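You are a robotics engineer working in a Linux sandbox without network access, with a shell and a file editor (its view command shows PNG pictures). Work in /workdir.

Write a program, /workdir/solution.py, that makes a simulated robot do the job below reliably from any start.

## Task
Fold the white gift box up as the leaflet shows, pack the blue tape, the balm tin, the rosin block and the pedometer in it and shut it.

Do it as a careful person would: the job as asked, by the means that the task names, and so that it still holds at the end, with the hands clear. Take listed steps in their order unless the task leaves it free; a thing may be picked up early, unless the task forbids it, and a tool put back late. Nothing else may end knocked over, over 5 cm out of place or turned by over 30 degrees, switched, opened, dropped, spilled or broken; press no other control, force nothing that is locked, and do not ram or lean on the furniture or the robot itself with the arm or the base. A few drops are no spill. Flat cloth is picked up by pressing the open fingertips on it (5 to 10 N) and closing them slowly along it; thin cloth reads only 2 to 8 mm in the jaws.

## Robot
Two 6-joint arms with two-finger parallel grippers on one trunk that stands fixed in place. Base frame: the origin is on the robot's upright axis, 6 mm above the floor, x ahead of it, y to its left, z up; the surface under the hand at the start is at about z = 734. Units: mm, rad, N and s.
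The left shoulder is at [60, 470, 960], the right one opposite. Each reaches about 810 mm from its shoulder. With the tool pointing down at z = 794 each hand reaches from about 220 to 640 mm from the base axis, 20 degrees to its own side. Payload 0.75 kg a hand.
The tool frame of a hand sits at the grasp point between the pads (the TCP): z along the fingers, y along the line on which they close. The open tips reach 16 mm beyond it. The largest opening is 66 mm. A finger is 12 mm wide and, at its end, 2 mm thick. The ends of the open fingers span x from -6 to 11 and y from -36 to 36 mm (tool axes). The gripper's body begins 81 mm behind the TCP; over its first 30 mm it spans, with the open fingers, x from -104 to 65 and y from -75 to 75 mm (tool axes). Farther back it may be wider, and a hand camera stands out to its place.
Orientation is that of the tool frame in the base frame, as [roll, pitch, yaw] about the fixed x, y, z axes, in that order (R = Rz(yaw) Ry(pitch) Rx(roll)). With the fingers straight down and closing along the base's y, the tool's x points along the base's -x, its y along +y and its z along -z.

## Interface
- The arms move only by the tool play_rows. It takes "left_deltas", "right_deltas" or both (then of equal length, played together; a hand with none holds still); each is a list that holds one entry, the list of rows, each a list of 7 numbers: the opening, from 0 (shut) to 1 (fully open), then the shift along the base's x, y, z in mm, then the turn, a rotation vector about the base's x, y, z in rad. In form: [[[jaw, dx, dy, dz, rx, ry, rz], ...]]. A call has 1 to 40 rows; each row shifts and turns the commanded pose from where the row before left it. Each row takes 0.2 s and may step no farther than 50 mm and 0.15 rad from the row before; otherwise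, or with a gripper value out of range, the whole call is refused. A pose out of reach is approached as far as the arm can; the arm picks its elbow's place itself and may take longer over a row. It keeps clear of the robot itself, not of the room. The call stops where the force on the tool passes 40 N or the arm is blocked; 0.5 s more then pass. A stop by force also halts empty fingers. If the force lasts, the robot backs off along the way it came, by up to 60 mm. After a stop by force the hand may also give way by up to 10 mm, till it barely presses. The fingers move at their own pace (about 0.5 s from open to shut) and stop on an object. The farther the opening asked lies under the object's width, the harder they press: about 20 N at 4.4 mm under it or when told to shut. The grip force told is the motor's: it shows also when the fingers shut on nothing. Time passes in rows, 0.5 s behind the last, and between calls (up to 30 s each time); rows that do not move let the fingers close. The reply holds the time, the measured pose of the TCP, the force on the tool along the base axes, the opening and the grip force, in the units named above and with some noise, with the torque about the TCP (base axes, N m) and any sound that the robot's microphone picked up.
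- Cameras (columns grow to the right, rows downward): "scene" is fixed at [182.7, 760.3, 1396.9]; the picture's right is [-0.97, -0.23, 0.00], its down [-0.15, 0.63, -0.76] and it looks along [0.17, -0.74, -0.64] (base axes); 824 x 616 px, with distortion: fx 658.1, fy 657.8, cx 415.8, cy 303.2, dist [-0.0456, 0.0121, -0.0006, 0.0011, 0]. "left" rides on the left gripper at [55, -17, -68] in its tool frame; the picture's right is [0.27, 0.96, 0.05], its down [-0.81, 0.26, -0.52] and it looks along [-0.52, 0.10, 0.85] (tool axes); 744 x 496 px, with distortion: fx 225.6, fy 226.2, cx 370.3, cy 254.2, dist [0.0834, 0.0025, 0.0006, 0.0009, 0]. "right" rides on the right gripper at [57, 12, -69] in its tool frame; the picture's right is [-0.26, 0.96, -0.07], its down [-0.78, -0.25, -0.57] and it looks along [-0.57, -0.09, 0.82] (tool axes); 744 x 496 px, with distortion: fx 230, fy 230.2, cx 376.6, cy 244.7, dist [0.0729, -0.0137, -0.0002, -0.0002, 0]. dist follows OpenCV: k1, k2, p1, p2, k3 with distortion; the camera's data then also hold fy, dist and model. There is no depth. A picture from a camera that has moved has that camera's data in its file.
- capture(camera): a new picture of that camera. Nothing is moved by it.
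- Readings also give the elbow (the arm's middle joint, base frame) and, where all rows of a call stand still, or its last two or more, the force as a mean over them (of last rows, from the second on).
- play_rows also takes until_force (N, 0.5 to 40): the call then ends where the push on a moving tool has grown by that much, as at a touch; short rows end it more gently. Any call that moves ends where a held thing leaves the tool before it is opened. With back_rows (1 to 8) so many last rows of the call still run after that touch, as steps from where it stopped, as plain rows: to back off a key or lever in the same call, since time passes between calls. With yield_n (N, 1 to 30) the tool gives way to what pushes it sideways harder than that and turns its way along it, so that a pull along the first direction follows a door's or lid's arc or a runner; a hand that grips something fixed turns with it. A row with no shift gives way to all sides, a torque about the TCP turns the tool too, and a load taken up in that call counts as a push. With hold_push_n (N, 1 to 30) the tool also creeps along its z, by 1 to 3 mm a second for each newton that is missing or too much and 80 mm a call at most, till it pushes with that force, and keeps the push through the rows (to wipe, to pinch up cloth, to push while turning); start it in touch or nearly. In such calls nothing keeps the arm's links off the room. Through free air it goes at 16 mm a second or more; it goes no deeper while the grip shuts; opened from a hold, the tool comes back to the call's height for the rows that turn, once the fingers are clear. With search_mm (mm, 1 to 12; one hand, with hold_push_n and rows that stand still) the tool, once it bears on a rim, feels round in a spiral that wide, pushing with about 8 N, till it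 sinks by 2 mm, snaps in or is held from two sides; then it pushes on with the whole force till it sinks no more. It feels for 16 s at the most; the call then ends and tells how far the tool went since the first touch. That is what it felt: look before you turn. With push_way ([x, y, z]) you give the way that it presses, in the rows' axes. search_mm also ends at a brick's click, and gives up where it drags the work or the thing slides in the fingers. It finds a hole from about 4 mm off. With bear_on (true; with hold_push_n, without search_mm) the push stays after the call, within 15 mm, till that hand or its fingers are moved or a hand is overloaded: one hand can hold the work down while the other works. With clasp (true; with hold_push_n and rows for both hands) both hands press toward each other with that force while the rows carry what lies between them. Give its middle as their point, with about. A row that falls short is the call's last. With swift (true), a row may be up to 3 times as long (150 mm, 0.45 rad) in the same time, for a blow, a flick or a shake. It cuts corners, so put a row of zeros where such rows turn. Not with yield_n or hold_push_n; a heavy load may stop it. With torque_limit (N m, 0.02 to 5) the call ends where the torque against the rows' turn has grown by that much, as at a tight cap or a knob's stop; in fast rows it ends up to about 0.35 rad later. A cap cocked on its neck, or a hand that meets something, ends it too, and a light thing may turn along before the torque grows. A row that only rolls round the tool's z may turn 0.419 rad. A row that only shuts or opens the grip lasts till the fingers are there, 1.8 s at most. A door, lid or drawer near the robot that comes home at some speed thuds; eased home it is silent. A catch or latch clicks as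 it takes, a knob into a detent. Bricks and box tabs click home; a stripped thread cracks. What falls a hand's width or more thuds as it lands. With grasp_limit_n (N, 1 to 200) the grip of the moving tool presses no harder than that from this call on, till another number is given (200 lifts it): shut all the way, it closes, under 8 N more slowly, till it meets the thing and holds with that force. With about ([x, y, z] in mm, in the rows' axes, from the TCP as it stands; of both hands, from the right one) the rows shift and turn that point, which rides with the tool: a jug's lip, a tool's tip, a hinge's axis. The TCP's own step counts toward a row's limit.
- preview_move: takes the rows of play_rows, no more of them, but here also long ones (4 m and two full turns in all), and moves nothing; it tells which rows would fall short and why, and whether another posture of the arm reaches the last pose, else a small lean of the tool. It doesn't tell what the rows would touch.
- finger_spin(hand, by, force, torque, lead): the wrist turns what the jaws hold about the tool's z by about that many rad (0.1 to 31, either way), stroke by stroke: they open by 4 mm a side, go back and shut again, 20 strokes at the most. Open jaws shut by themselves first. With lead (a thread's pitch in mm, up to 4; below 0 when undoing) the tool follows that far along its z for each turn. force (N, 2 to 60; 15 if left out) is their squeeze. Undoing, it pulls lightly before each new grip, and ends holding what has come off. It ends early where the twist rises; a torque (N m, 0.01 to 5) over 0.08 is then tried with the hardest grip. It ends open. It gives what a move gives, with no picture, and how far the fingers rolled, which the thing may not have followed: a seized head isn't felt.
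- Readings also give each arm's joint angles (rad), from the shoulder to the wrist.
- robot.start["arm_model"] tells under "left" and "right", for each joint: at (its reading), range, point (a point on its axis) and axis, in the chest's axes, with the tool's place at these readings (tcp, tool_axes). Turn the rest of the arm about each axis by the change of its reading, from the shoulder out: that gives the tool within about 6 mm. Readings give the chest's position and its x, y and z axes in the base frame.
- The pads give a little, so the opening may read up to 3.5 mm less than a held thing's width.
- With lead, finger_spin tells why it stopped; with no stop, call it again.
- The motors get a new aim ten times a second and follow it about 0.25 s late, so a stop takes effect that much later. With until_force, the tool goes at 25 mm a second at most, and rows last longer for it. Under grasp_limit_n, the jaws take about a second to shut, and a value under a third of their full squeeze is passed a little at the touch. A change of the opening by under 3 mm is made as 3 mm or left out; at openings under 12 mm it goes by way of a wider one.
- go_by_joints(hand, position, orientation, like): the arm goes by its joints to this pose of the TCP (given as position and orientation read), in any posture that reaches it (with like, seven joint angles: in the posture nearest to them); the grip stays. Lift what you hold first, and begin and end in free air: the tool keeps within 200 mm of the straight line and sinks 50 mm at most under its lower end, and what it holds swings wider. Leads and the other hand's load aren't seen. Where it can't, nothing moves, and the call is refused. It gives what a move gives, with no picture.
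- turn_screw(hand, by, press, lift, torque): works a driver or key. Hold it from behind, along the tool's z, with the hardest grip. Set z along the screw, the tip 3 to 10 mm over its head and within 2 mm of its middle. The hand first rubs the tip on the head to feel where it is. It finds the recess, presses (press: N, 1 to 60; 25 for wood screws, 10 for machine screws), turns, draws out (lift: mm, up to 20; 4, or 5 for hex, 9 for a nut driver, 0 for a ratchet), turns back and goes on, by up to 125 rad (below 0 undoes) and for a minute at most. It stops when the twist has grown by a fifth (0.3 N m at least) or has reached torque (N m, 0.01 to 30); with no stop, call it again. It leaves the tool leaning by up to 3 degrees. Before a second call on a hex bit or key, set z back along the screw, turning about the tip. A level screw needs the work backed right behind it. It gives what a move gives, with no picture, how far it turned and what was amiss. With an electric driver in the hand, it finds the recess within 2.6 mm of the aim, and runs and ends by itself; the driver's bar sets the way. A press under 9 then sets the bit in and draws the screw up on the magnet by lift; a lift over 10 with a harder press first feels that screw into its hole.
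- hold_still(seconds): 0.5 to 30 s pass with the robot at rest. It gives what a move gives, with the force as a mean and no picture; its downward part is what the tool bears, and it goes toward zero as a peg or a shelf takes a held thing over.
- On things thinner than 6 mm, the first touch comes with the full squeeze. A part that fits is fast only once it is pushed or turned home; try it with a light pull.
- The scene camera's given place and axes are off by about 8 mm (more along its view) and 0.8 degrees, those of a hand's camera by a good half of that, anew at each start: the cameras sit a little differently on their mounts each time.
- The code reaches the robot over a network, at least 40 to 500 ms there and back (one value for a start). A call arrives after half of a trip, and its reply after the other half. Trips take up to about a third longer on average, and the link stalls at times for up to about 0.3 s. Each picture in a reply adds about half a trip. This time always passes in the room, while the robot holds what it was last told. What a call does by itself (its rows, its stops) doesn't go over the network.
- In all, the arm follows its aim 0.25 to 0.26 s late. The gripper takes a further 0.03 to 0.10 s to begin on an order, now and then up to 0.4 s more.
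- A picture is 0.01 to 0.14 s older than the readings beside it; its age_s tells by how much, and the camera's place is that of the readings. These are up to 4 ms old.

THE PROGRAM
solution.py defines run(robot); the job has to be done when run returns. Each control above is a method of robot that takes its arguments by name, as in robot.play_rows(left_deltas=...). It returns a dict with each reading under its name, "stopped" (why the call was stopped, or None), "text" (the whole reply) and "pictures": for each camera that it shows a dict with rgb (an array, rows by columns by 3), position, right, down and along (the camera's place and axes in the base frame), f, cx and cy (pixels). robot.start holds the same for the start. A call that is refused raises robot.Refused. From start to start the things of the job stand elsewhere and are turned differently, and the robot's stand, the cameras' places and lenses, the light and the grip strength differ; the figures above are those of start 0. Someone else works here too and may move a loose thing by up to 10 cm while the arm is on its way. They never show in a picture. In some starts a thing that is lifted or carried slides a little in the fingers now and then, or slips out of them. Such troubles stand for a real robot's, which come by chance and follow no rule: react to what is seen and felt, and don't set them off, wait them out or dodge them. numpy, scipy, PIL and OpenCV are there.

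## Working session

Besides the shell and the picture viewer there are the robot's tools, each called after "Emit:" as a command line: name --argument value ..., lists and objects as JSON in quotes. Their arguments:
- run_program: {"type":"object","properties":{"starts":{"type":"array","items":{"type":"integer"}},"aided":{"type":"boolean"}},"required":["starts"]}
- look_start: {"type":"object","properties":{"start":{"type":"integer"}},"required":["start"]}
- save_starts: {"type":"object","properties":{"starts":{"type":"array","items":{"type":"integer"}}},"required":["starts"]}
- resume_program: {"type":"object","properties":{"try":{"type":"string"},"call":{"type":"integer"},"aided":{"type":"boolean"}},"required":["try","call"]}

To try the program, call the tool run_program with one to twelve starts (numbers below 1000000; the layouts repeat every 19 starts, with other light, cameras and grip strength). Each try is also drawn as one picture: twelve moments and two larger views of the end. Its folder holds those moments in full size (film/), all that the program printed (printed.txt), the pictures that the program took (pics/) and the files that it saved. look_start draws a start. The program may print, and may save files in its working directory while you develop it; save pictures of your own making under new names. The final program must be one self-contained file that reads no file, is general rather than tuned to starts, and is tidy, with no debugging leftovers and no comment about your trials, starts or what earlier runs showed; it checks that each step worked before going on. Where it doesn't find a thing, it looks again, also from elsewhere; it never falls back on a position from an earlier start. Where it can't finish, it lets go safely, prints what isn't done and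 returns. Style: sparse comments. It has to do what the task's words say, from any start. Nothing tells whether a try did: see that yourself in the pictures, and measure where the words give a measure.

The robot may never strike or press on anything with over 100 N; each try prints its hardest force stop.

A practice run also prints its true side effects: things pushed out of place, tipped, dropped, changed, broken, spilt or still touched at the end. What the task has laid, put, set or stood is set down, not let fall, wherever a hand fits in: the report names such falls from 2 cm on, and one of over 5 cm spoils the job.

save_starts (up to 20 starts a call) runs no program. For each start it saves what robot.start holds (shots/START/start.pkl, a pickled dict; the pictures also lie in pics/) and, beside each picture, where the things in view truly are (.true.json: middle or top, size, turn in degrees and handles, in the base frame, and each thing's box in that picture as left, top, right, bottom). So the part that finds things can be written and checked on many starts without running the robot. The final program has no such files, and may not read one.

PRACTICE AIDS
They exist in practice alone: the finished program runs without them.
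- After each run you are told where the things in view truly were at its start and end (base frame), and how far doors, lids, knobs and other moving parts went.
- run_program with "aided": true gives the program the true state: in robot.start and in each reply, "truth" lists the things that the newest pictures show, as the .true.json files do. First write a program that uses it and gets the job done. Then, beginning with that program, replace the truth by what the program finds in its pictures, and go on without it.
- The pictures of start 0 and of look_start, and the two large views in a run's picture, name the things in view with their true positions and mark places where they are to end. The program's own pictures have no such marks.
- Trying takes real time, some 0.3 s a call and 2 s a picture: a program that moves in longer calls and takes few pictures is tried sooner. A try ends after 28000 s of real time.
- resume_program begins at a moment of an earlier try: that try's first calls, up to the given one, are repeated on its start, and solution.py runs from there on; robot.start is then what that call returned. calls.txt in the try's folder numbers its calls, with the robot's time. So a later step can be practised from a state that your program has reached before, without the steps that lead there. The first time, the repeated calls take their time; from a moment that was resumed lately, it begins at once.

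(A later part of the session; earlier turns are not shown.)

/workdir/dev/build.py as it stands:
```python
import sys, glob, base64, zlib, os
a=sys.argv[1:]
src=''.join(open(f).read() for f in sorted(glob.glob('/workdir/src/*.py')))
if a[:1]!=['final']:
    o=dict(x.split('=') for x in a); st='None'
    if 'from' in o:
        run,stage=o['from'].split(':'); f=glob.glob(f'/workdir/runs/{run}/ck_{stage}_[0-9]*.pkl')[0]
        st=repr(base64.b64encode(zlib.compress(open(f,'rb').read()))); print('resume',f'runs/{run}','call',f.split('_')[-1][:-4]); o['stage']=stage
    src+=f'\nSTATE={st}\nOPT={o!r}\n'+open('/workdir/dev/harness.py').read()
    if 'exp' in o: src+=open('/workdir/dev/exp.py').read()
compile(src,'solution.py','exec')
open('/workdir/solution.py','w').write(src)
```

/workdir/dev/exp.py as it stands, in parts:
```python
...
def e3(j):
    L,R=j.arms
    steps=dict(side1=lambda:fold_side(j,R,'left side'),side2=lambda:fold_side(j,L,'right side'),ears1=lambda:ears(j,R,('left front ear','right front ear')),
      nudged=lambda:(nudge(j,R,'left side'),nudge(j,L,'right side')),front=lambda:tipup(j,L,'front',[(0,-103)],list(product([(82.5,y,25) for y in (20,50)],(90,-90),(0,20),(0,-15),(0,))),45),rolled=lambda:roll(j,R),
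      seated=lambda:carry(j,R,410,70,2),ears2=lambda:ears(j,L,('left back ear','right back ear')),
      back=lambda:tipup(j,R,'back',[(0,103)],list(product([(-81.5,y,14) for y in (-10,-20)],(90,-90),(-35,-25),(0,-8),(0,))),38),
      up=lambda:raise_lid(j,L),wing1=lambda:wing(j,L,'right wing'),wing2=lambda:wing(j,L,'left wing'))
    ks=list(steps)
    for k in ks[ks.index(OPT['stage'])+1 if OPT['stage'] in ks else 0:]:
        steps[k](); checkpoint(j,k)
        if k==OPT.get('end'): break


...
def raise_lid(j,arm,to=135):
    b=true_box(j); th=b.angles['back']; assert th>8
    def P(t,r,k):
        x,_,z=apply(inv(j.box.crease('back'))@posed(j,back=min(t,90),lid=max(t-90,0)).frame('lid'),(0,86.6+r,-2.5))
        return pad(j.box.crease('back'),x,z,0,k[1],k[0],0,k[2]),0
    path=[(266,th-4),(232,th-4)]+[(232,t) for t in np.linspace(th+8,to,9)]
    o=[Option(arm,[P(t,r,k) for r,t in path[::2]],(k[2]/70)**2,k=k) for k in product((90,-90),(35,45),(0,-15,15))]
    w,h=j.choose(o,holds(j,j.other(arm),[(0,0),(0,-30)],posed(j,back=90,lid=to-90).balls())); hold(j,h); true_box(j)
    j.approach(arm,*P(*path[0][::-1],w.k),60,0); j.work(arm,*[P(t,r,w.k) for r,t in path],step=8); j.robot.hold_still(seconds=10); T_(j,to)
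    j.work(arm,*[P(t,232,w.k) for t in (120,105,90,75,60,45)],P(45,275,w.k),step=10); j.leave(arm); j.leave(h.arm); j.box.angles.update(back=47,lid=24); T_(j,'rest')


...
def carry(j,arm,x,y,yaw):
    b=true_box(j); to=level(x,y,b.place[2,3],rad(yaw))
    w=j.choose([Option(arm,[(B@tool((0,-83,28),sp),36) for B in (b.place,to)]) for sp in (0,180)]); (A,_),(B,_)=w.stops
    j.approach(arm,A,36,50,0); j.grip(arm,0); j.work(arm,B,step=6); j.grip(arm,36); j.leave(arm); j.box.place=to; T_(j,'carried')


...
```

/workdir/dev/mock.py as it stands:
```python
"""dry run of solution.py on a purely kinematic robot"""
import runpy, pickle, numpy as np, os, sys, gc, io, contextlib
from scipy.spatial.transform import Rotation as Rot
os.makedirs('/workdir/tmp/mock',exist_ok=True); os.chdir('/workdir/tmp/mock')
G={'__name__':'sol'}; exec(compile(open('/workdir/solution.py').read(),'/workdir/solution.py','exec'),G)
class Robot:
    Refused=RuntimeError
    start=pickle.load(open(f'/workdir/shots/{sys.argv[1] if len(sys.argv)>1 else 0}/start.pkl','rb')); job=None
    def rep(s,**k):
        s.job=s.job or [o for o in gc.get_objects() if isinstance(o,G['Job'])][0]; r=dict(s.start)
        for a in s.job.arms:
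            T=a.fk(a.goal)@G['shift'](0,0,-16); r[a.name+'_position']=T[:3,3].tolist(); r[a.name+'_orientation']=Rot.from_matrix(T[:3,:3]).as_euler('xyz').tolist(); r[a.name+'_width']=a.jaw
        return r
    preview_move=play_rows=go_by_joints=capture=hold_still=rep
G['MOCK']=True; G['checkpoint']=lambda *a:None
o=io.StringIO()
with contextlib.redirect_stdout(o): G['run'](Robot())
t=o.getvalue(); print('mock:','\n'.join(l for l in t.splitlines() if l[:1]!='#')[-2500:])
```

```bash
cd /workdir && dev/p <<'EOF'
sub('dev/exp.py',"up=lambda:raise_lid(j,L)","up=lambda:(raise_lid(j,L,120),carry(j,R,385,50,22))","update(back=47,lid=24)","update(back=45,lid=16)")
EOF
python3 dev/build.py exp=e3 from=049_start0:back && python3 dev/mock.py
```

```text
resume runs/049_start0 call 408
mock: cost 0.42 | l j4 0.71 q3 0.8 room 117 (90, 35, 0) | r j1 0.11 q3 0.7 room 45 (0, 0, -135, 35, 50) | apart 70
cost 0.00 | r j1 0.16 q3 0.0 room 115 
cost 0.05 | l j4 0.30 q3 0.8 room 97 (180, 50) | r j1 0.19 q3 0.0 room 75 (0, 0, -135, 20, 0) | apart 32
cost 0.07 | l j4 0.62 q3 1.2 room 25 (0, 50) | r j1 0.25 q3 0.0 room 71 (0, -30, 45, 20, 0) | apart 33
cost 1.29 | l j2 0.21 q3 2.6 room 23 (0, 30)
```

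Emit:
resume_program --try "runs/049_start0" --call 408 --aided true

```text
start 0: the program ran to its end; ended at 1137 s after 81 calls; force stops 0; side effects: lifter box is still touched; picture: runs/050_start0/film.png
truly, at the start (base frame, mm): white gift box middle [390.0, 57.0, 735.0], turned -14.0 degrees; blue tape middle [272.0, -260.0, 748.0], turned 16.0 degrees; white gift box inside top [391.0, 58.0, 737.0], turned -14.0 degrees; balm tin middle [288.0, -204.0, 748.0], turned -5.0 degrees; rosin block middle [359.0, -218.0, 748.0], turned 115.0 degrees; pedometer middle [374.0, -292.0, 747.0], turned 23.0 degrees; white gift box left front ear middle [261.0, -28.0, 735.0], turned to -0.0 degrees (shut 90.0, open 0.0); white gift box front wall middle [364.0, -51.0, 735.0], turned to -0.0 degrees (shut 90.0, open 0.0); white gift box left side middle [288.0, 81.0, 735.0], turned to 0.0 degrees (shut 90.0, open 0.0); white gift box wall top middle [358.0, -78.0, 735.0], turned to -0.0 degrees (shut 90.0, open 0.0); white gift box inner wall middle [352.0, -104.0, 735.0], turned to 0.0 degrees (shut 90.0, open 0.0); gift goods tray middle [313.0, -247.0, 739.0], turned -92.0 degrees; white gift box right front ear middle [467.0, -77.0, 735.0], turned to -0.0 degrees (shut 90.0, open 0.0); white gift box left back ear middle [314.0, 188.0, 735.0], turned to 0.0 degrees (shut 90.0, open 0.0); white gift box right side middle [493.0, 32.0, 735.0], turned to 0.0 degrees (shut 90.0, open 0.0); white gift box back wall middle [416.0, 164.0, 735.0], turned to -0.0 degrees (shut 90.0, open 0.0)
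truly, at the end (base frame, mm): white gift box middle [386.0, 44.0, 735.0], turned 23.0 degrees; blue tape middle [272.0, -260.0, 748.0], turned 16.0 degrees; white gift box inside top [385.0, 46.0, 737.0], turned 23.0 degrees; balm tin middle [288.0, -204.0, 748.0], turned -5.0 degrees; rosin block middle [359.0, -218.0, 748.0], turned 115.0 degrees; pedometer middle [374.0, -292.0, 747.0], turned 23.0 degrees; white gift box inner wall middle [417.0, -29.0, 760.0], turned to 92.5 degrees (shut 90.0, open 0.0); white gift box front wall middle [419.0, -36.0, 759.0], turned to 89.4 degrees (shut 90.0, open 0.0); white gift box wall top middle [418.0, -33.0, 783.0], turned to 86.6 degrees (shut 90.0, open 0.0); white gift box left front ear middle [370.0, -53.0, 760.0], turned to 89.6 degrees (shut 90.0, open 0.0); white gift box right front ear middle [467.0, -12.0, 760.0], turned to 89.6 degrees (shut 90.0, open 0.0); white gift box left side middle [310.0, 13.0, 759.0], turned to 89.1 degrees (shut 90.0, open 0.0); white gift box right side middle [461.0, 76.0, 759.0], turned to 89.1 degrees (shut 90.0, open 0.0); white gift box left back ear middle [303.0, 101.0, 759.0], turned to 86.7 degrees (shut 90.0, open 0.0); white gift box right back ear middle [404.0, 143.0, 759.0], turned to 88.0 degrees (shut 90.0, open 0.0); white gift box back wall middle [345.0, 141.0, 751.0], turned to 41.4 degrees (shut 90.0, open 0.0)
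truly, parts that move: white gift box left front ear turns from 90 (shut) to 0 (open) degrees: -0 at the start, -0 to 89.6 on the way, 89.6 at the end; white gift box front wall turns from 90 (shut) to 0 (open) degrees: -0 at the start, -0 to 89.6 on the way, 89.4 at the end; white gift box left side turns from 90 (shut) to 0 (open) degrees: 0 at the start, 0 to 89.2 on the way, 89.1 at the end; white gift box wall top turns from 90 (shut) to 0 (open) degrees: -0 at the start, -0 to 87.7 on the way, 86.6 at the end; white gift box inner wall turns from 90 (shut) to 0 (open) degrees: 0 at the start, 0 to 93 on the way, 92.5 at the end; white gift box right front ear turns from 90 (shut) to 0 (open) degrees: -0 at the start, -0 to 89.6 on the way, 89.6 at the end; white gift box left back ear turns from 90 (shut) to 0 (open) degrees: 0 at the start, 0 to 90 on the way, 86.7 at the end; white gift box right side turns from 90 (shut) to 0 (open) degrees: 0 at the start, 0 to 89.2 on the way, 89.1 at the end
#423 120: flap=2 I=91 F=89 T=88 Rs=89 Ls=89 Lf=90 B=90 Rb=90 Lb=90 B(404,54,735,3,0) r(-2,-0,1.9)e(-2,-6,-3)w0g15F(2,4,-22)25
#430 rest: Rb=88 Lb=87 B=42 lid=12 Rw=1 B(402,51,735,3,0) r(2,3,64.9)e(0,0,0)w0g16F(0,0,0)6
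#439 carried: Rf=90 B(394,53,735,22,0) r(1,-84,88.3)e(0,0,0)w36g0F(0,0,0)8
#449 pinch:  B(392,52,735,22,0) l(103,193,125.2)e(-0,-0,-0)w2g20F(0,1,0)9
#451 90: Rw=88 B(392,51,735,22,0) l(79,173,140.3)e(2,-1,0)w2g20F(-1,-1,-1)18
#453 125: Rw=124 B=41 B(392,51,735,22,0) l(64,176,138.1)e(1,-1,1)w2g20F(0,-0,-1)17
#459 rest: Rw=73 B(392,51,735,22,0) l(89,162,193.2)e(0,0,0)w20g0F(0,0,0)10
   unseen {'lid', 'back'}
#465 astride: Rw=76 B(392,51,735,22,0) l(69,184,132.7)e(1,1,-0)w61g1F(0,-3,-1)11
#467 120: Rw=124 B(391,51,735,23,0) l(60,184,135.9)e(2,-1,4)w25g3F(-1,-4,-5)7
#469 170: Rw=169 B(390,50,735,23,0) l(56,192,130.2)e(4,-0,4)w8g4F(-2,-6,-6)3
#471 dwell:  B(390,50,735,23,0) l(56,192,130.2)e(4,-0,4)w8g4F(-2,-6,-6)2
#478 rest: Rw=101 B(387,46,735,23,0) l(75,223,176.5)e(0,-0,0)w49g0F(0,-0,-0)8 r(5,-31,62.1)e(0,0,0)w0g16F(0,0,0)9
   unseen {'lid', 'back'}
   unseen {'lid', 'back'}
   [ 488 left hand out of reach, approached as far as the arm can: row 20 (row 20: the arm would meet the robot's body; short by 6.0 mm and 0.07 rad) ]
   [ 488 play_rows refused row 1 steps farther than a row can; nothing moved ]
File "e3:979 > <lambda>:976 > wing:1077 > goto:723 > swing:283 > play:271 > send:311 > g:844 > call:68 > _answer:54 Refused('row 1 steps farther than a row can; nothing moved')
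```

```bash
cd /workdir && ls -la . src dev runs | head -120 && wc -l src/*.py dev/*.py
```

```text
.:
total 108
drwxr-xr-x  9 agent agent  4096 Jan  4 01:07 .
drwxr-xr-x 22 root  root   4096 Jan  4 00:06 ..
drwxr-xr-x  2 agent agent  4096 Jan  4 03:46 dev
drwxr-xr-x  2 agent agent  4096 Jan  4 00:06 pics
drwxr-xr-x 54 agent agent  4096 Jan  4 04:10 runs
drwxr-xr-x 21 agent agent  4096 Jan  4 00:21 shots
-rw-r--r--  1 agent agent 66700 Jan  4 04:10 solution.py
drwxr-xr-x  2 agent agent  4096 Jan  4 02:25 src
drwxr-xr-x  3 agent agent  4096 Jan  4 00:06 start0
drwxr-xr-x  3 agent agent  4096 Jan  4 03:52 tmp

dev:
total 80
drwxr-xr-x 2 agent agent  4096 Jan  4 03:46 .
drwxr-xr-x 9 agent agent  4096 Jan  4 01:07 ..
-rw-r--r-- 1 agent agent   677 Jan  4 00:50 build.py
-rw-r--r-- 1 agent agent  1008 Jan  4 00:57 ed.py
-rw-r--r-- 1 agent agent 11787 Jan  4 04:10 exp.py
-rw-r--r-- 1 agent agent  3722 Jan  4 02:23 exp_old1.py
-rw-r--r-- 1 agent agent  3936 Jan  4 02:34 exp_old2.py
-rw-r--r-- 1 agent agent  2982 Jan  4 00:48 flat.py
-rw-r--r-- 1 agent agent  5528 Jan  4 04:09 harness.py
-rw-r--r-- 1 agent agent  1401 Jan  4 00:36 kin0.py
-rw-r--r-- 1 agent agent  1593 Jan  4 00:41 kin1.py
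-rw-r--r-- 1 agent agent   249 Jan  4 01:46 lib.py
-rw-r--r-- 1 agent agent  1130 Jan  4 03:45 mock.py
-rwxr-xr-x 1 agent agent    82 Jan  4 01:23 p
-rw-r--r-- 1 agent agent  1739 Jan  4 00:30 probe.py
-rw-r--r-- 1 agent agent  1700 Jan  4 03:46 station.py
-rw-r--r-- 1 agent agent   545 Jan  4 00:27 util.py

runs:
total 216
drwxr-xr-x 54 agent agent 4096 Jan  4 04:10 .
drwxr-xr-x  9 agent agent 4096 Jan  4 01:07 ..
drwxr-xr-x  3 agent agent 4096 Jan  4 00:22 002_start9
drwxr-xr-x  4 agent agent 4096 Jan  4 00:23 003_start9
drwxr-xr-x  4 agent agent 4096 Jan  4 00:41 004_start0
drwxr-xr-x  4 agent agent 4096 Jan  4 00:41 004_start16
drwxr-xr-x  4 agent agent 4096 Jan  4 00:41 004_start2
drwxr-xr-x  4 agent agent 4096 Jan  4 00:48 005_start0
drwxr-xr-x  4 agent agent 4096 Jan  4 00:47 005_start16
drwxr-xr-x  4 agent agent 4096 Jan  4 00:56 006_start0
drwxr-xr-x  4 agent agent 4096 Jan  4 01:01 007_start0
drwxr-xr-x  3 agent agent 4096 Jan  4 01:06 008_start0
drwxr-xr-x  4 agent agent 4096 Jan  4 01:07 009_start0
drwxr-xr-x  4 agent agent 4096 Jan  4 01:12 010_start0
drwxr-xr-x  4 agent agent 4096 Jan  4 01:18 011_start0
drwxr-xr-x  4 agent agent 4096 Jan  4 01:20 012_start0
drwxr-xr-x  4 agent agent 4096 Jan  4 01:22 013_start0
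drwxr-xr-x  4 agent agent 4096 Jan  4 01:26 014_start0
drwxr-xr-x  4 agent agent 4096 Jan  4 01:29 015_start0
drwxr-xr-x  4 agent agent 4096 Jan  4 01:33 016_start0
drwxr-xr-x  4 agent agent 4096 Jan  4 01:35 017_start0
drwxr-xr-x  4 agent agent 4096 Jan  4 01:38 018_start0
drwxr-xr-x  4 agent agent 4096 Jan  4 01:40 019_start0
drwxr-xr-x  4 agent agent 4096 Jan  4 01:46 020_start0
drwxr-xr-x  4 agent agent 4096 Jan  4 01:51 021_start0
drwxr-xr-x  4 agent agent 4096 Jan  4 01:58 022_start0
drwxr-xr-x  4 agent agent 4096 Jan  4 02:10 023_start0
drwxr-xr-x  4 agent agent 4096 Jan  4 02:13 024_start0
drwxr-xr-x  4 agent agent 4096 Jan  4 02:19 025_start0
drwxr-xr-x  4 agent agent 4096 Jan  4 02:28 026_start0
drwxr-xr-x  4 agent agent 4096 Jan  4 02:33 027_start0
drwxr-xr-x  4 agent agent 4096 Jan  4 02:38 028_start0
drwxr-xr-x  4 agent agent 4096 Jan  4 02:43 029_start0
drwxr-xr-x  4 agent agent 4096 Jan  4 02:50 030_start0
drwxr-xr-x  4 agent agent 4096 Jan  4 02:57 031_start0
drwxr-xr-x  4 agent agent 4096 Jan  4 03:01 032_start0
drwxr-xr-x  4 agent agent 4096 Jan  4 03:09 033_start0
drwxr-xr-x  4 agent agent 4096 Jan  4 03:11 034_start0
drwxr-xr-x  4 agent agent 4096 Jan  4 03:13 035_start0
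drwxr-xr-x  4 agent agent 4096 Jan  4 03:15 036_start0
drwxr-xr-x  4 agent agent 4096 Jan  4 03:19 037_start0
drwxr-xr-x  4 agent agent 4096 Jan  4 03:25 038_start0
drwxr-xr-x  4 agent agent 4096 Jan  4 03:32 039_start0
drwxr-xr-x  4 agent agent 4096 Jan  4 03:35 040_start0
drwxr-xr-x  4 agent agent 4096 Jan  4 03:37 041_start0
drwxr-xr-x  4 agent agent 4096 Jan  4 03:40 042_start0
drwxr-xr-x  4 agent agent 4096 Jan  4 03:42 043_start0
drwxr-xr-x  4 agent agent 4096 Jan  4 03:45 044_start0
drwxr-xr-x  4 agent agent 4096 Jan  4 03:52 045_start0
drwxr-xr-x  4 agent agent 4096 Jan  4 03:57 046_start0
drwxr-xr-x  3 agent agent 4096 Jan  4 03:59 047_start0
drwxr-xr-x  3 agent agent 4096 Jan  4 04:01 048_start0
drwxr-xr-x  4 agent agent 4096 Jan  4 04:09 049_start0
drwxr-xr-x  4 agent agent 4096 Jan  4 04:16 050_start0

src:
total 56
drwxr-xr-x 2 agent agent  4096 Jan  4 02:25 .
drwxr-xr-x 9 agent agent  4096 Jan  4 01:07 ..
-rw-r--r-- 1 agent agent  1992 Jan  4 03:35 00_head.py
-rw-r--r-- 1 agent agent 11413 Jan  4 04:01 10_arm.py
-rw-r--r-- 1 agent agent  4193 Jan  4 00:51 20_view.py
-rw-r--r-- 1 agent agent  5551 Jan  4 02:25 30_box.py
-rw-r--r-- 1 agent agent  2420 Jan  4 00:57 40_survey.py
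-rw-r--r-- 1 agent agent  6133 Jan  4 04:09 45_room.py
-rw-r--r-- 1 agent agent  4042 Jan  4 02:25 50_job.py
   95 src/00_head.py
  245 src/10_arm.py
   98 src/20_view.py
  111 src/30_box.py
   56 src/40_survey.py
  134 src/45_room.py
   91 src/50_job.py
   12 dev/build.py
   21 dev/ed.py
  168 dev/exp.py
   61 dev/exp_old1.py
   63 dev/exp_old2.py
   39 dev/flat.py
   93 dev/harness.py
   27 dev/kin0.py
   28 dev/kin1.py
    4 dev/lib.py
   18 dev/mock.py
   32 dev/probe.py
   28 dev/station.py
   11 dev/util.py
 1435 total
```

```bash
cd /workdir && cat src/00_head.py src/10_arm.py
```

```text
"""Fold a flat mailer box, pack four goods in it and shut it, with two soft arms."""
import re
from itertools import product

import cv2
import numpy as np
from scipy.ndimage import map_coordinates
from scipy.spatial.distance import cdist
from scipy.spatial.transform import Rotation

X, Y, Z = np.eye(3)
HANDS = ("left", "right")
rad, deg = np.radians, np.degrees


class Failed(Exception):
    """A step could not be done."""


# ---------------------------------------------------------------- geometry

def vec(*v):
    return np.array(v, float)


def norm(v):
    return np.linalg.norm(v, axis=-1)


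def unit(v):
    v = np.asarray(v, float)
    return v / np.maximum(norm(v), 1e-9)[..., None]


def rot(w):
    return cv2.Rodrigues(np.asarray(w, float))[0]


def rotvec(R):
    return Rotation.from_matrix(R).as_rotvec()


def pose(R=np.eye(3), p=(0, 0, 0)):
    T = np.eye(4)
    T[:3, :3], T[:3, 3] = R, p
    return T


def shift(*p):
    return pose(p=p)


def twist(x):
    return pose(rot(x[:3]), x[3:6])


def untwist(T):
    return np.r_[rotvec(T[:3, :3]), T[:3, 3]]


def inv(T):
    return pose(T[:3, :3].T, -T[:3, :3].T @ T[:3, 3])


def apply(T, P):
    return np.asarray(P, float) @ T[:3, :3].T + T[:3, 3]


def turn(point, axis, degrees):
    R = rot(np.asarray(axis, float) * rad(degrees))
    return pose(R, point - R @ point)


def level(x, y, z, yaw):
    return pose(rot(Z * yaw), (x, y, z))


def heading(T):
    return np.arctan2(T[1, 0], T[0, 0])


def blend(A, B, t):
    R = rot(rotvec(B[:3, :3] @ A[:3, :3].T) * t) @ A[:3, :3]
    return pose(R, A[:3, 3] + (B[:3, 3] - A[:3, 3]) * t)


def gap(A, B):
    return norm(B[:3, 3] - A[:3, 3]), norm(rotvec(B[:3, :3] @ A[:3, :3].T))


def tool(p, spin=0, lean=(0, 0)):
    """Fingertips at p, pointing down. The jaws close along y turned by spin degrees;
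    the hand's body leans toward +x and +y by the two lean angles."""
    return pose(rot(rad([-lean[1], lean[0], 0])) @ rot(Z * rad(spin)) @ rot(Y * np.pi), p)


# ---------------------------------------------------------------- arms

UPPER, FORE, HAND, BEND = 305.85, 300.0, 215.74, 0.19595
TIP = 16.0
OPEN = 66.0
FREE = np.zeros(6)
DEAD_BAND = vec(3, 19, 7, 2.5, 6, 4) * 1e-3
STIFFNESS = vec(300, 265, 227, 78, 37, 30)
SAG = vec(0, -3.4, -2.6, -3, -3, 0) * 1e-3


class Arm:
    """Kinematics, calibration and friction model of one arm. Poses are those of the fingertips."""

    busy = False

    def __init__(self, name, start):
        model = start["arm_model"][name]
        self.name = name
        self.side = 1 if name == "left" else -1
        self.shoulder = np.add(model["point"][1], start["chest position"])
        self.limits = np.array(model["range"])[[0, 1, 3, 4, 5, 6]] + [0.07, -0.07]
        self.limits[2, 0], self.limits[4, 0] = 0.42, 0.16
        self.offset = np.zeros(6)
        self.read(start)
        self.bracket = inv(self.fk(self.q)) @ camera_pose(start["pictures"][name])
        self.mount = np.zeros(6)
        self.jaw = self.width
        # How each joint lags its aim: by a dead band, by sag under weight, and by a drifting rest.
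        self.servo = np.r_[DEAD_BAND, SAG, np.zeros(6)]
        self.servo_cov = np.diag(np.r_[0.2 * DEAD_BAND, SAG * [0, 0.15, 0.4, 1, 1, 0], np.zeros(6)] ** 2)
        self.lose_aim()

    def read(self, reply):
        R = Rotation.from_euler("xyz", reply[self.name + "_orientation"]).as_matrix()
        self.q = self.ik(pose(R, reply[self.name + "_position"]) @ shift(0, 0, TIP))
        self.width = reply[self.name + "_width"]

    def lose_aim(self):
        self.goal, self.way, self.force, self.synced = self.q, np.zeros(6), FREE, False
        self.aim = self.fk(self.q + self.lag_terms(self.q) @ self.servo)

    def chain(self, q):
        A = rot(Z * q[0])
        elbow = self.shoulder + A @ rot(Y * (q[1] + BEND))[:, 2] * UPPER
        B = A @ rot(Y * (q[1] + q[2]))
        wrist = elbow + B[:, 2] * FORE
        C = B @ rot(Z * q[3])
        R = C @ rot(Y * q[4]) @ rot(Z * q[5])
        axes = np.array([Z, A[:, 1], A[:, 1], B[:, 2], C[:, 1], R[:, 2]])
        points = np.array([self.shoulder, self.shoulder, elbow, wrist, wrist, wrist])
        return pose(R, wrist + R[:, 2] * HAND), axes, points

    def fk(self, q):
        return self.chain(q)[0]

    def ik(self, T):
        w = T[:3, 3] - T[:3, 2] * HAND - self.shoulder
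        d = min(norm(w), UPPER + FORE - 1e-3)
        waist, slope = np.arctan2(w[1], w[0]), np.arccos(w[2] / norm(w))
        upper = slope - np.arccos((UPPER ** 2 + d * d - FORE ** 2) / (2 * UPPER * d)) - BEND
        fore = slope + np.arccos((FORE ** 2 + d * d - UPPER ** 2) / (2 * FORE * d))
        M = (rot(Z * waist) @ rot(Y * fore)).T @ T[:3, :3]
        return vec(waist, upper, fore - upper, np.arctan2(M[1, 2], M[0, 2]),
                   np.arccos(np.clip(M[2, 2], -1, 1)), np.arctan2(M[2, 1], -M[2, 0]))

    def joints(self, T):
        return self.ik(T) - self.offset

    def margin(self, q):
        return min((q - self.limits[:, 0]).min(), (self.limits[:, 1] - q).min())

    @property
    def rest(self):
        return tool((330, 300 * self.side, 1020), -30 * self.side)

    @property
    def at(self):
        return self.fk(self.q + self.offset)

    @property
    def target(self):
        return self.fk(self.goal + self.offset)

    def lag_terms(self, q):
        T, axes, points = self.chain(q)
        weights = ((2, 7.8, (points[1] + 2 * points[2]) / 3), (3, 7.4, 0.4 * points[2] + 0.6 * points[3]),
                   (6, 7.0, apply(T, (-20, 0, -121))))
        load = sum((np.arange(6) < joints) * (axes * np.cross(middle - points, -Z * weight)).sum(1) / 1000
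                   for joints, weight, middle in weights)
        return np.hstack([np.diag(self.way), np.diag(load), np.eye(6)])

    def strain(self, q, force):
        """How far the joints' goals lie beyond q when the fingertips exert this force and torque (N mm)."""
        T, axes, points = self.chain(q)
        return (np.c_[np.cross(axes, T[:3, 3] - points), axes] / 1000 / STIFFNESS[:, None]) @ force

    @property
    def push(self):
        """The force at the fingertips, from how far the joints are held back."""
        held = self.goal + self.strain(self.goal, self.force) - self.q
        return np.linalg.lstsq(self.strain(self.q, np.eye(6, 3)), held, rcond=None)[0]

    def learn_lag(self, moved):
        self.servo_cov[12:, 12:] += np.eye(6) * (0.0004 + 0.001 * min(moved, 0.5)) ** 2
        sliding = abs(self.way) > 0.99
        H = self.lag_terms(self.q)[sliding]
        miss = (self.ik(self.aim) - self.q)[sliding] - H @ self.servo
        S = H @ self.servo_cov @ H.T + np.eye(len(H)) * 0.0025 ** 2
        gain = self.servo_cov @ H.T @ np.linalg.inv(S)
        self.servo += gain @ miss
        self.servo_cov -= gain @ H @ self.servo_cov

    def aims(self, q, force):
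        """Aims that bring the joints to q; where a joint reverses, its dead band is taken up first."""
        old, new, before = self.goal + self.strain(self.goal, self.force), q + self.strain(q, force), self.way
        self.way = np.clip(before + (new - old) / 0.0004, -1, 1)
        reverses = (abs(self.way - before) * DEAD_BAND).max() > 0.009
        steps = [old, new] if reverses and abs(new - old).max() < 0.05 else [new]
        self.goal, self.force = q, force
        return [self.fk(s + self.lag_terms(s) @ self.servo) for s in steps]

    def row(self, T, jaw):
        A, B = self.aim @ shift(0, 0, -TIP), T @ shift(0, 0, -TIP)
        self.aim, self.jaw = T, jaw
        return np.r_[np.clip(jaw / OPEN, 0, 1), B[:3, 3] - A[:3, 3], rotvec(B[:3, :3] @ A[:3, :3].T)].tolist()

    def line(self, stops, step):
        """Samples along straight lines through stops: a pose, or with it a jaw and a force to exert."""
        last, samples = (self.target, self.jaw, self.force), []
        for stop in stops:
            stop = stop if isinstance(stop, tuple) else (stop,)
            stop += (None, last[1], FREE)[len(stop):]
            stop = stop[0], stop[1], np.r_[stop[2], FREE][:6]
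            mm, angle = gap(last[0], stop[0])
            n = int(max(mm / step, angle / min(0.1, step * 0.02), abs(stop[1] - last[1]) / step / 2,
                        norm((stop[2] - last[2])[:3]) / 4, 0.01) + 0.999)
            samples += [(self.joints(blend(last[0], stop[0], t)), last[1] + (stop[1] - last[1]) * t,
                         last[2] + (stop[2] - last[2]) * t) for t in np.arange(1, n + 1) / n]
            last = stop
        return samples

    def sweep(self, ways, jaw):
        samples = []
        for a, b in zip([self.goal] + ways, ways):
            n = int(max(abs(b - a).max() / 0.11, gap(self.fk(a), self.fk(b))[0] / 28) + 0.99)
            samples += [a + (b - a) * t for t in np.arange(1, n + 1) / max(n, 1)]
        samples = [self.goal] + samples + [ways[-1]]
        samples[-2] = 0.3 * samples[max(-3, -len(samples))] + 0.7 * ways[-1]
        return [(q, jaw, FREE) for q in samples[1:]]

class Rig:
    """Plays joint paths on the robot."""

    def __init__(self, robot):
        self.robot = robot
        self.left, self.right = self.arms = [Arm(name, robot.start) for name in HANDS]
        self.sounds = []

    def play(self, paths, free=True, **options):
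        for arm, path in paths.items():
            if min(arm.margin(q) for q, *_ in path) < min(0, arm.margin(arm.goal)) - 0.02:
                raise Failed(f"a pose is out of the {arm.name} arm's reach")
        began = {arm: arm.goal for arm in paths}
        ahead, last = [], {arm: arm.aim for arm in paths}
        for i in range(max(map(len, paths.values())) + 1):
            now = {arm: path[min(i, len(path) - 1)] for arm, path in paths.items()}
            aims = {arm: arm.aims(*now[arm][::2]) for arm in paths}
            for k in range(-max(map(len, aims.values())), 0):
                first, last = last, {arm: a[k] if len(a) >= -k else last[arm] for arm, a in aims.items()}
                n = int(max((gap(first[arm], last[arm]) / vec(42, 0.145)).max() for arm in paths)) + 1
                ahead += [{arm: (blend(first[arm], last[arm], j / n), now[arm][1]) for arm in paths}
                          for j in range(1, n + 1)]
        while ahead:
            ahead = self.send(ahead[:40], options) + ahead[40:]
        for arm in paths:
            if free and arm.synced:
                arm.learn_lag(abs(arm.goal - began[arm]).max())

    def move(self, arm, *stops, step=12, free=True, **options):
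        self.play({arm: arm.line(stops, step)}, free, **options)

    def work(self, arm, *stops, step=3, **options):
        self.move(arm, *stops, step=step, free=False, **options)

    def swing(self, arm, ways, jaw):
        self.play({arm: arm.sweep(ways, jaw)}, arm.synced)
        if not arm.synced:
            self.sync(arm)

    def settle(self, arm, within=1.5):
        goal = arm.goal
        for _ in range(3):
            if gap(arm.at, arm.target)[0] < within:
                break
            arm.goal = np.where(abs(goal - arm.q) > 0.0015, arm.q, goal)
            self.play({arm: [(goal, arm.jaw, arm.force)]})

    def grip(self, arm, jaw, **options):
        """Shut the jaws at rest; open them with a slight rise, which keeps the robot's aim where it is."""
        q = arm.joints(shift(0, 0, 0.8) @ arm.target) if jaw > arm.jaw else arm.goal
        self.play({arm: [(arm.goal + (q - arm.goal) * t, jaw, arm.force) for t in (0.4, 0.7, 1)]}, False, **options)

    def press(self, arm, force):
        self.work(arm, (arm.target, arm.jaw, force))

    def sync(self, arm):
        self.anchor(arm)
        if arm.synced:
            arm.goal, arm.way = arm.q, np.zeros(6)

    def send(self, aims, options):
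        """Play aims and give back those still to do: card that snaps through in the jaws ends a call early."""
        rows = {arm.name + "_deltas": [[arm.row(*aim[arm]) for aim in aims]] for arm in aims[0]}
        reply = self.robot.play_rows(**rows, **options)
        for arm in self.arms:
            arm.read(reply)
        self.sounds += [line for line in reply["text"].splitlines() if "click" in line or "thud" in line]
        snapped = re.search(r"row (\d+) \((\w+) hand\): the held thing left", reply["text"])
        if snapped:
            rest = [{**{arm: (arm.aim, arm.jaw) for arm in self.arms}, **aim} for aim in aims[int(snapped[1]) - 1:]]
            for arm in self.arms:
                arm.aim, arm.synced = arm.fk(arm.q), False
            self.anchor(self.arms[HANDS.index(snapped[2])])
            return [{a: (blend(a.aim, T, t), jaw) for a, (T, jaw) in rest[0].items()} for t in (0.4, 0.7)] + rest
        if reply["stopped"]:
            for arm in self.arms:
                arm.lose_aim()
            raise Failed(f"a move was cut short ({reply['stopped']})")
        for arm in self.arms:
            if f"{arm.name} hand out of reach" in reply["text"]:
                arm.lose_aim()
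        return []

    def anchor(self, arm):
        """Rows are relative, so give the robot one absolute aim. It refuses close to the other hand."""
        T = arm.aim @ shift(0, 0, -TIP)
        angles = Rotation.from_matrix(T[:3, :3]).as_euler("xyz")
        try:
            arm.read(self.robot.go_by_joints(hand=arm.name, position=T[:3, 3].tolist(), orientation=angles.tolist()))
            arm.synced = True
        except self.robot.Refused:
            arm.synced = False
```

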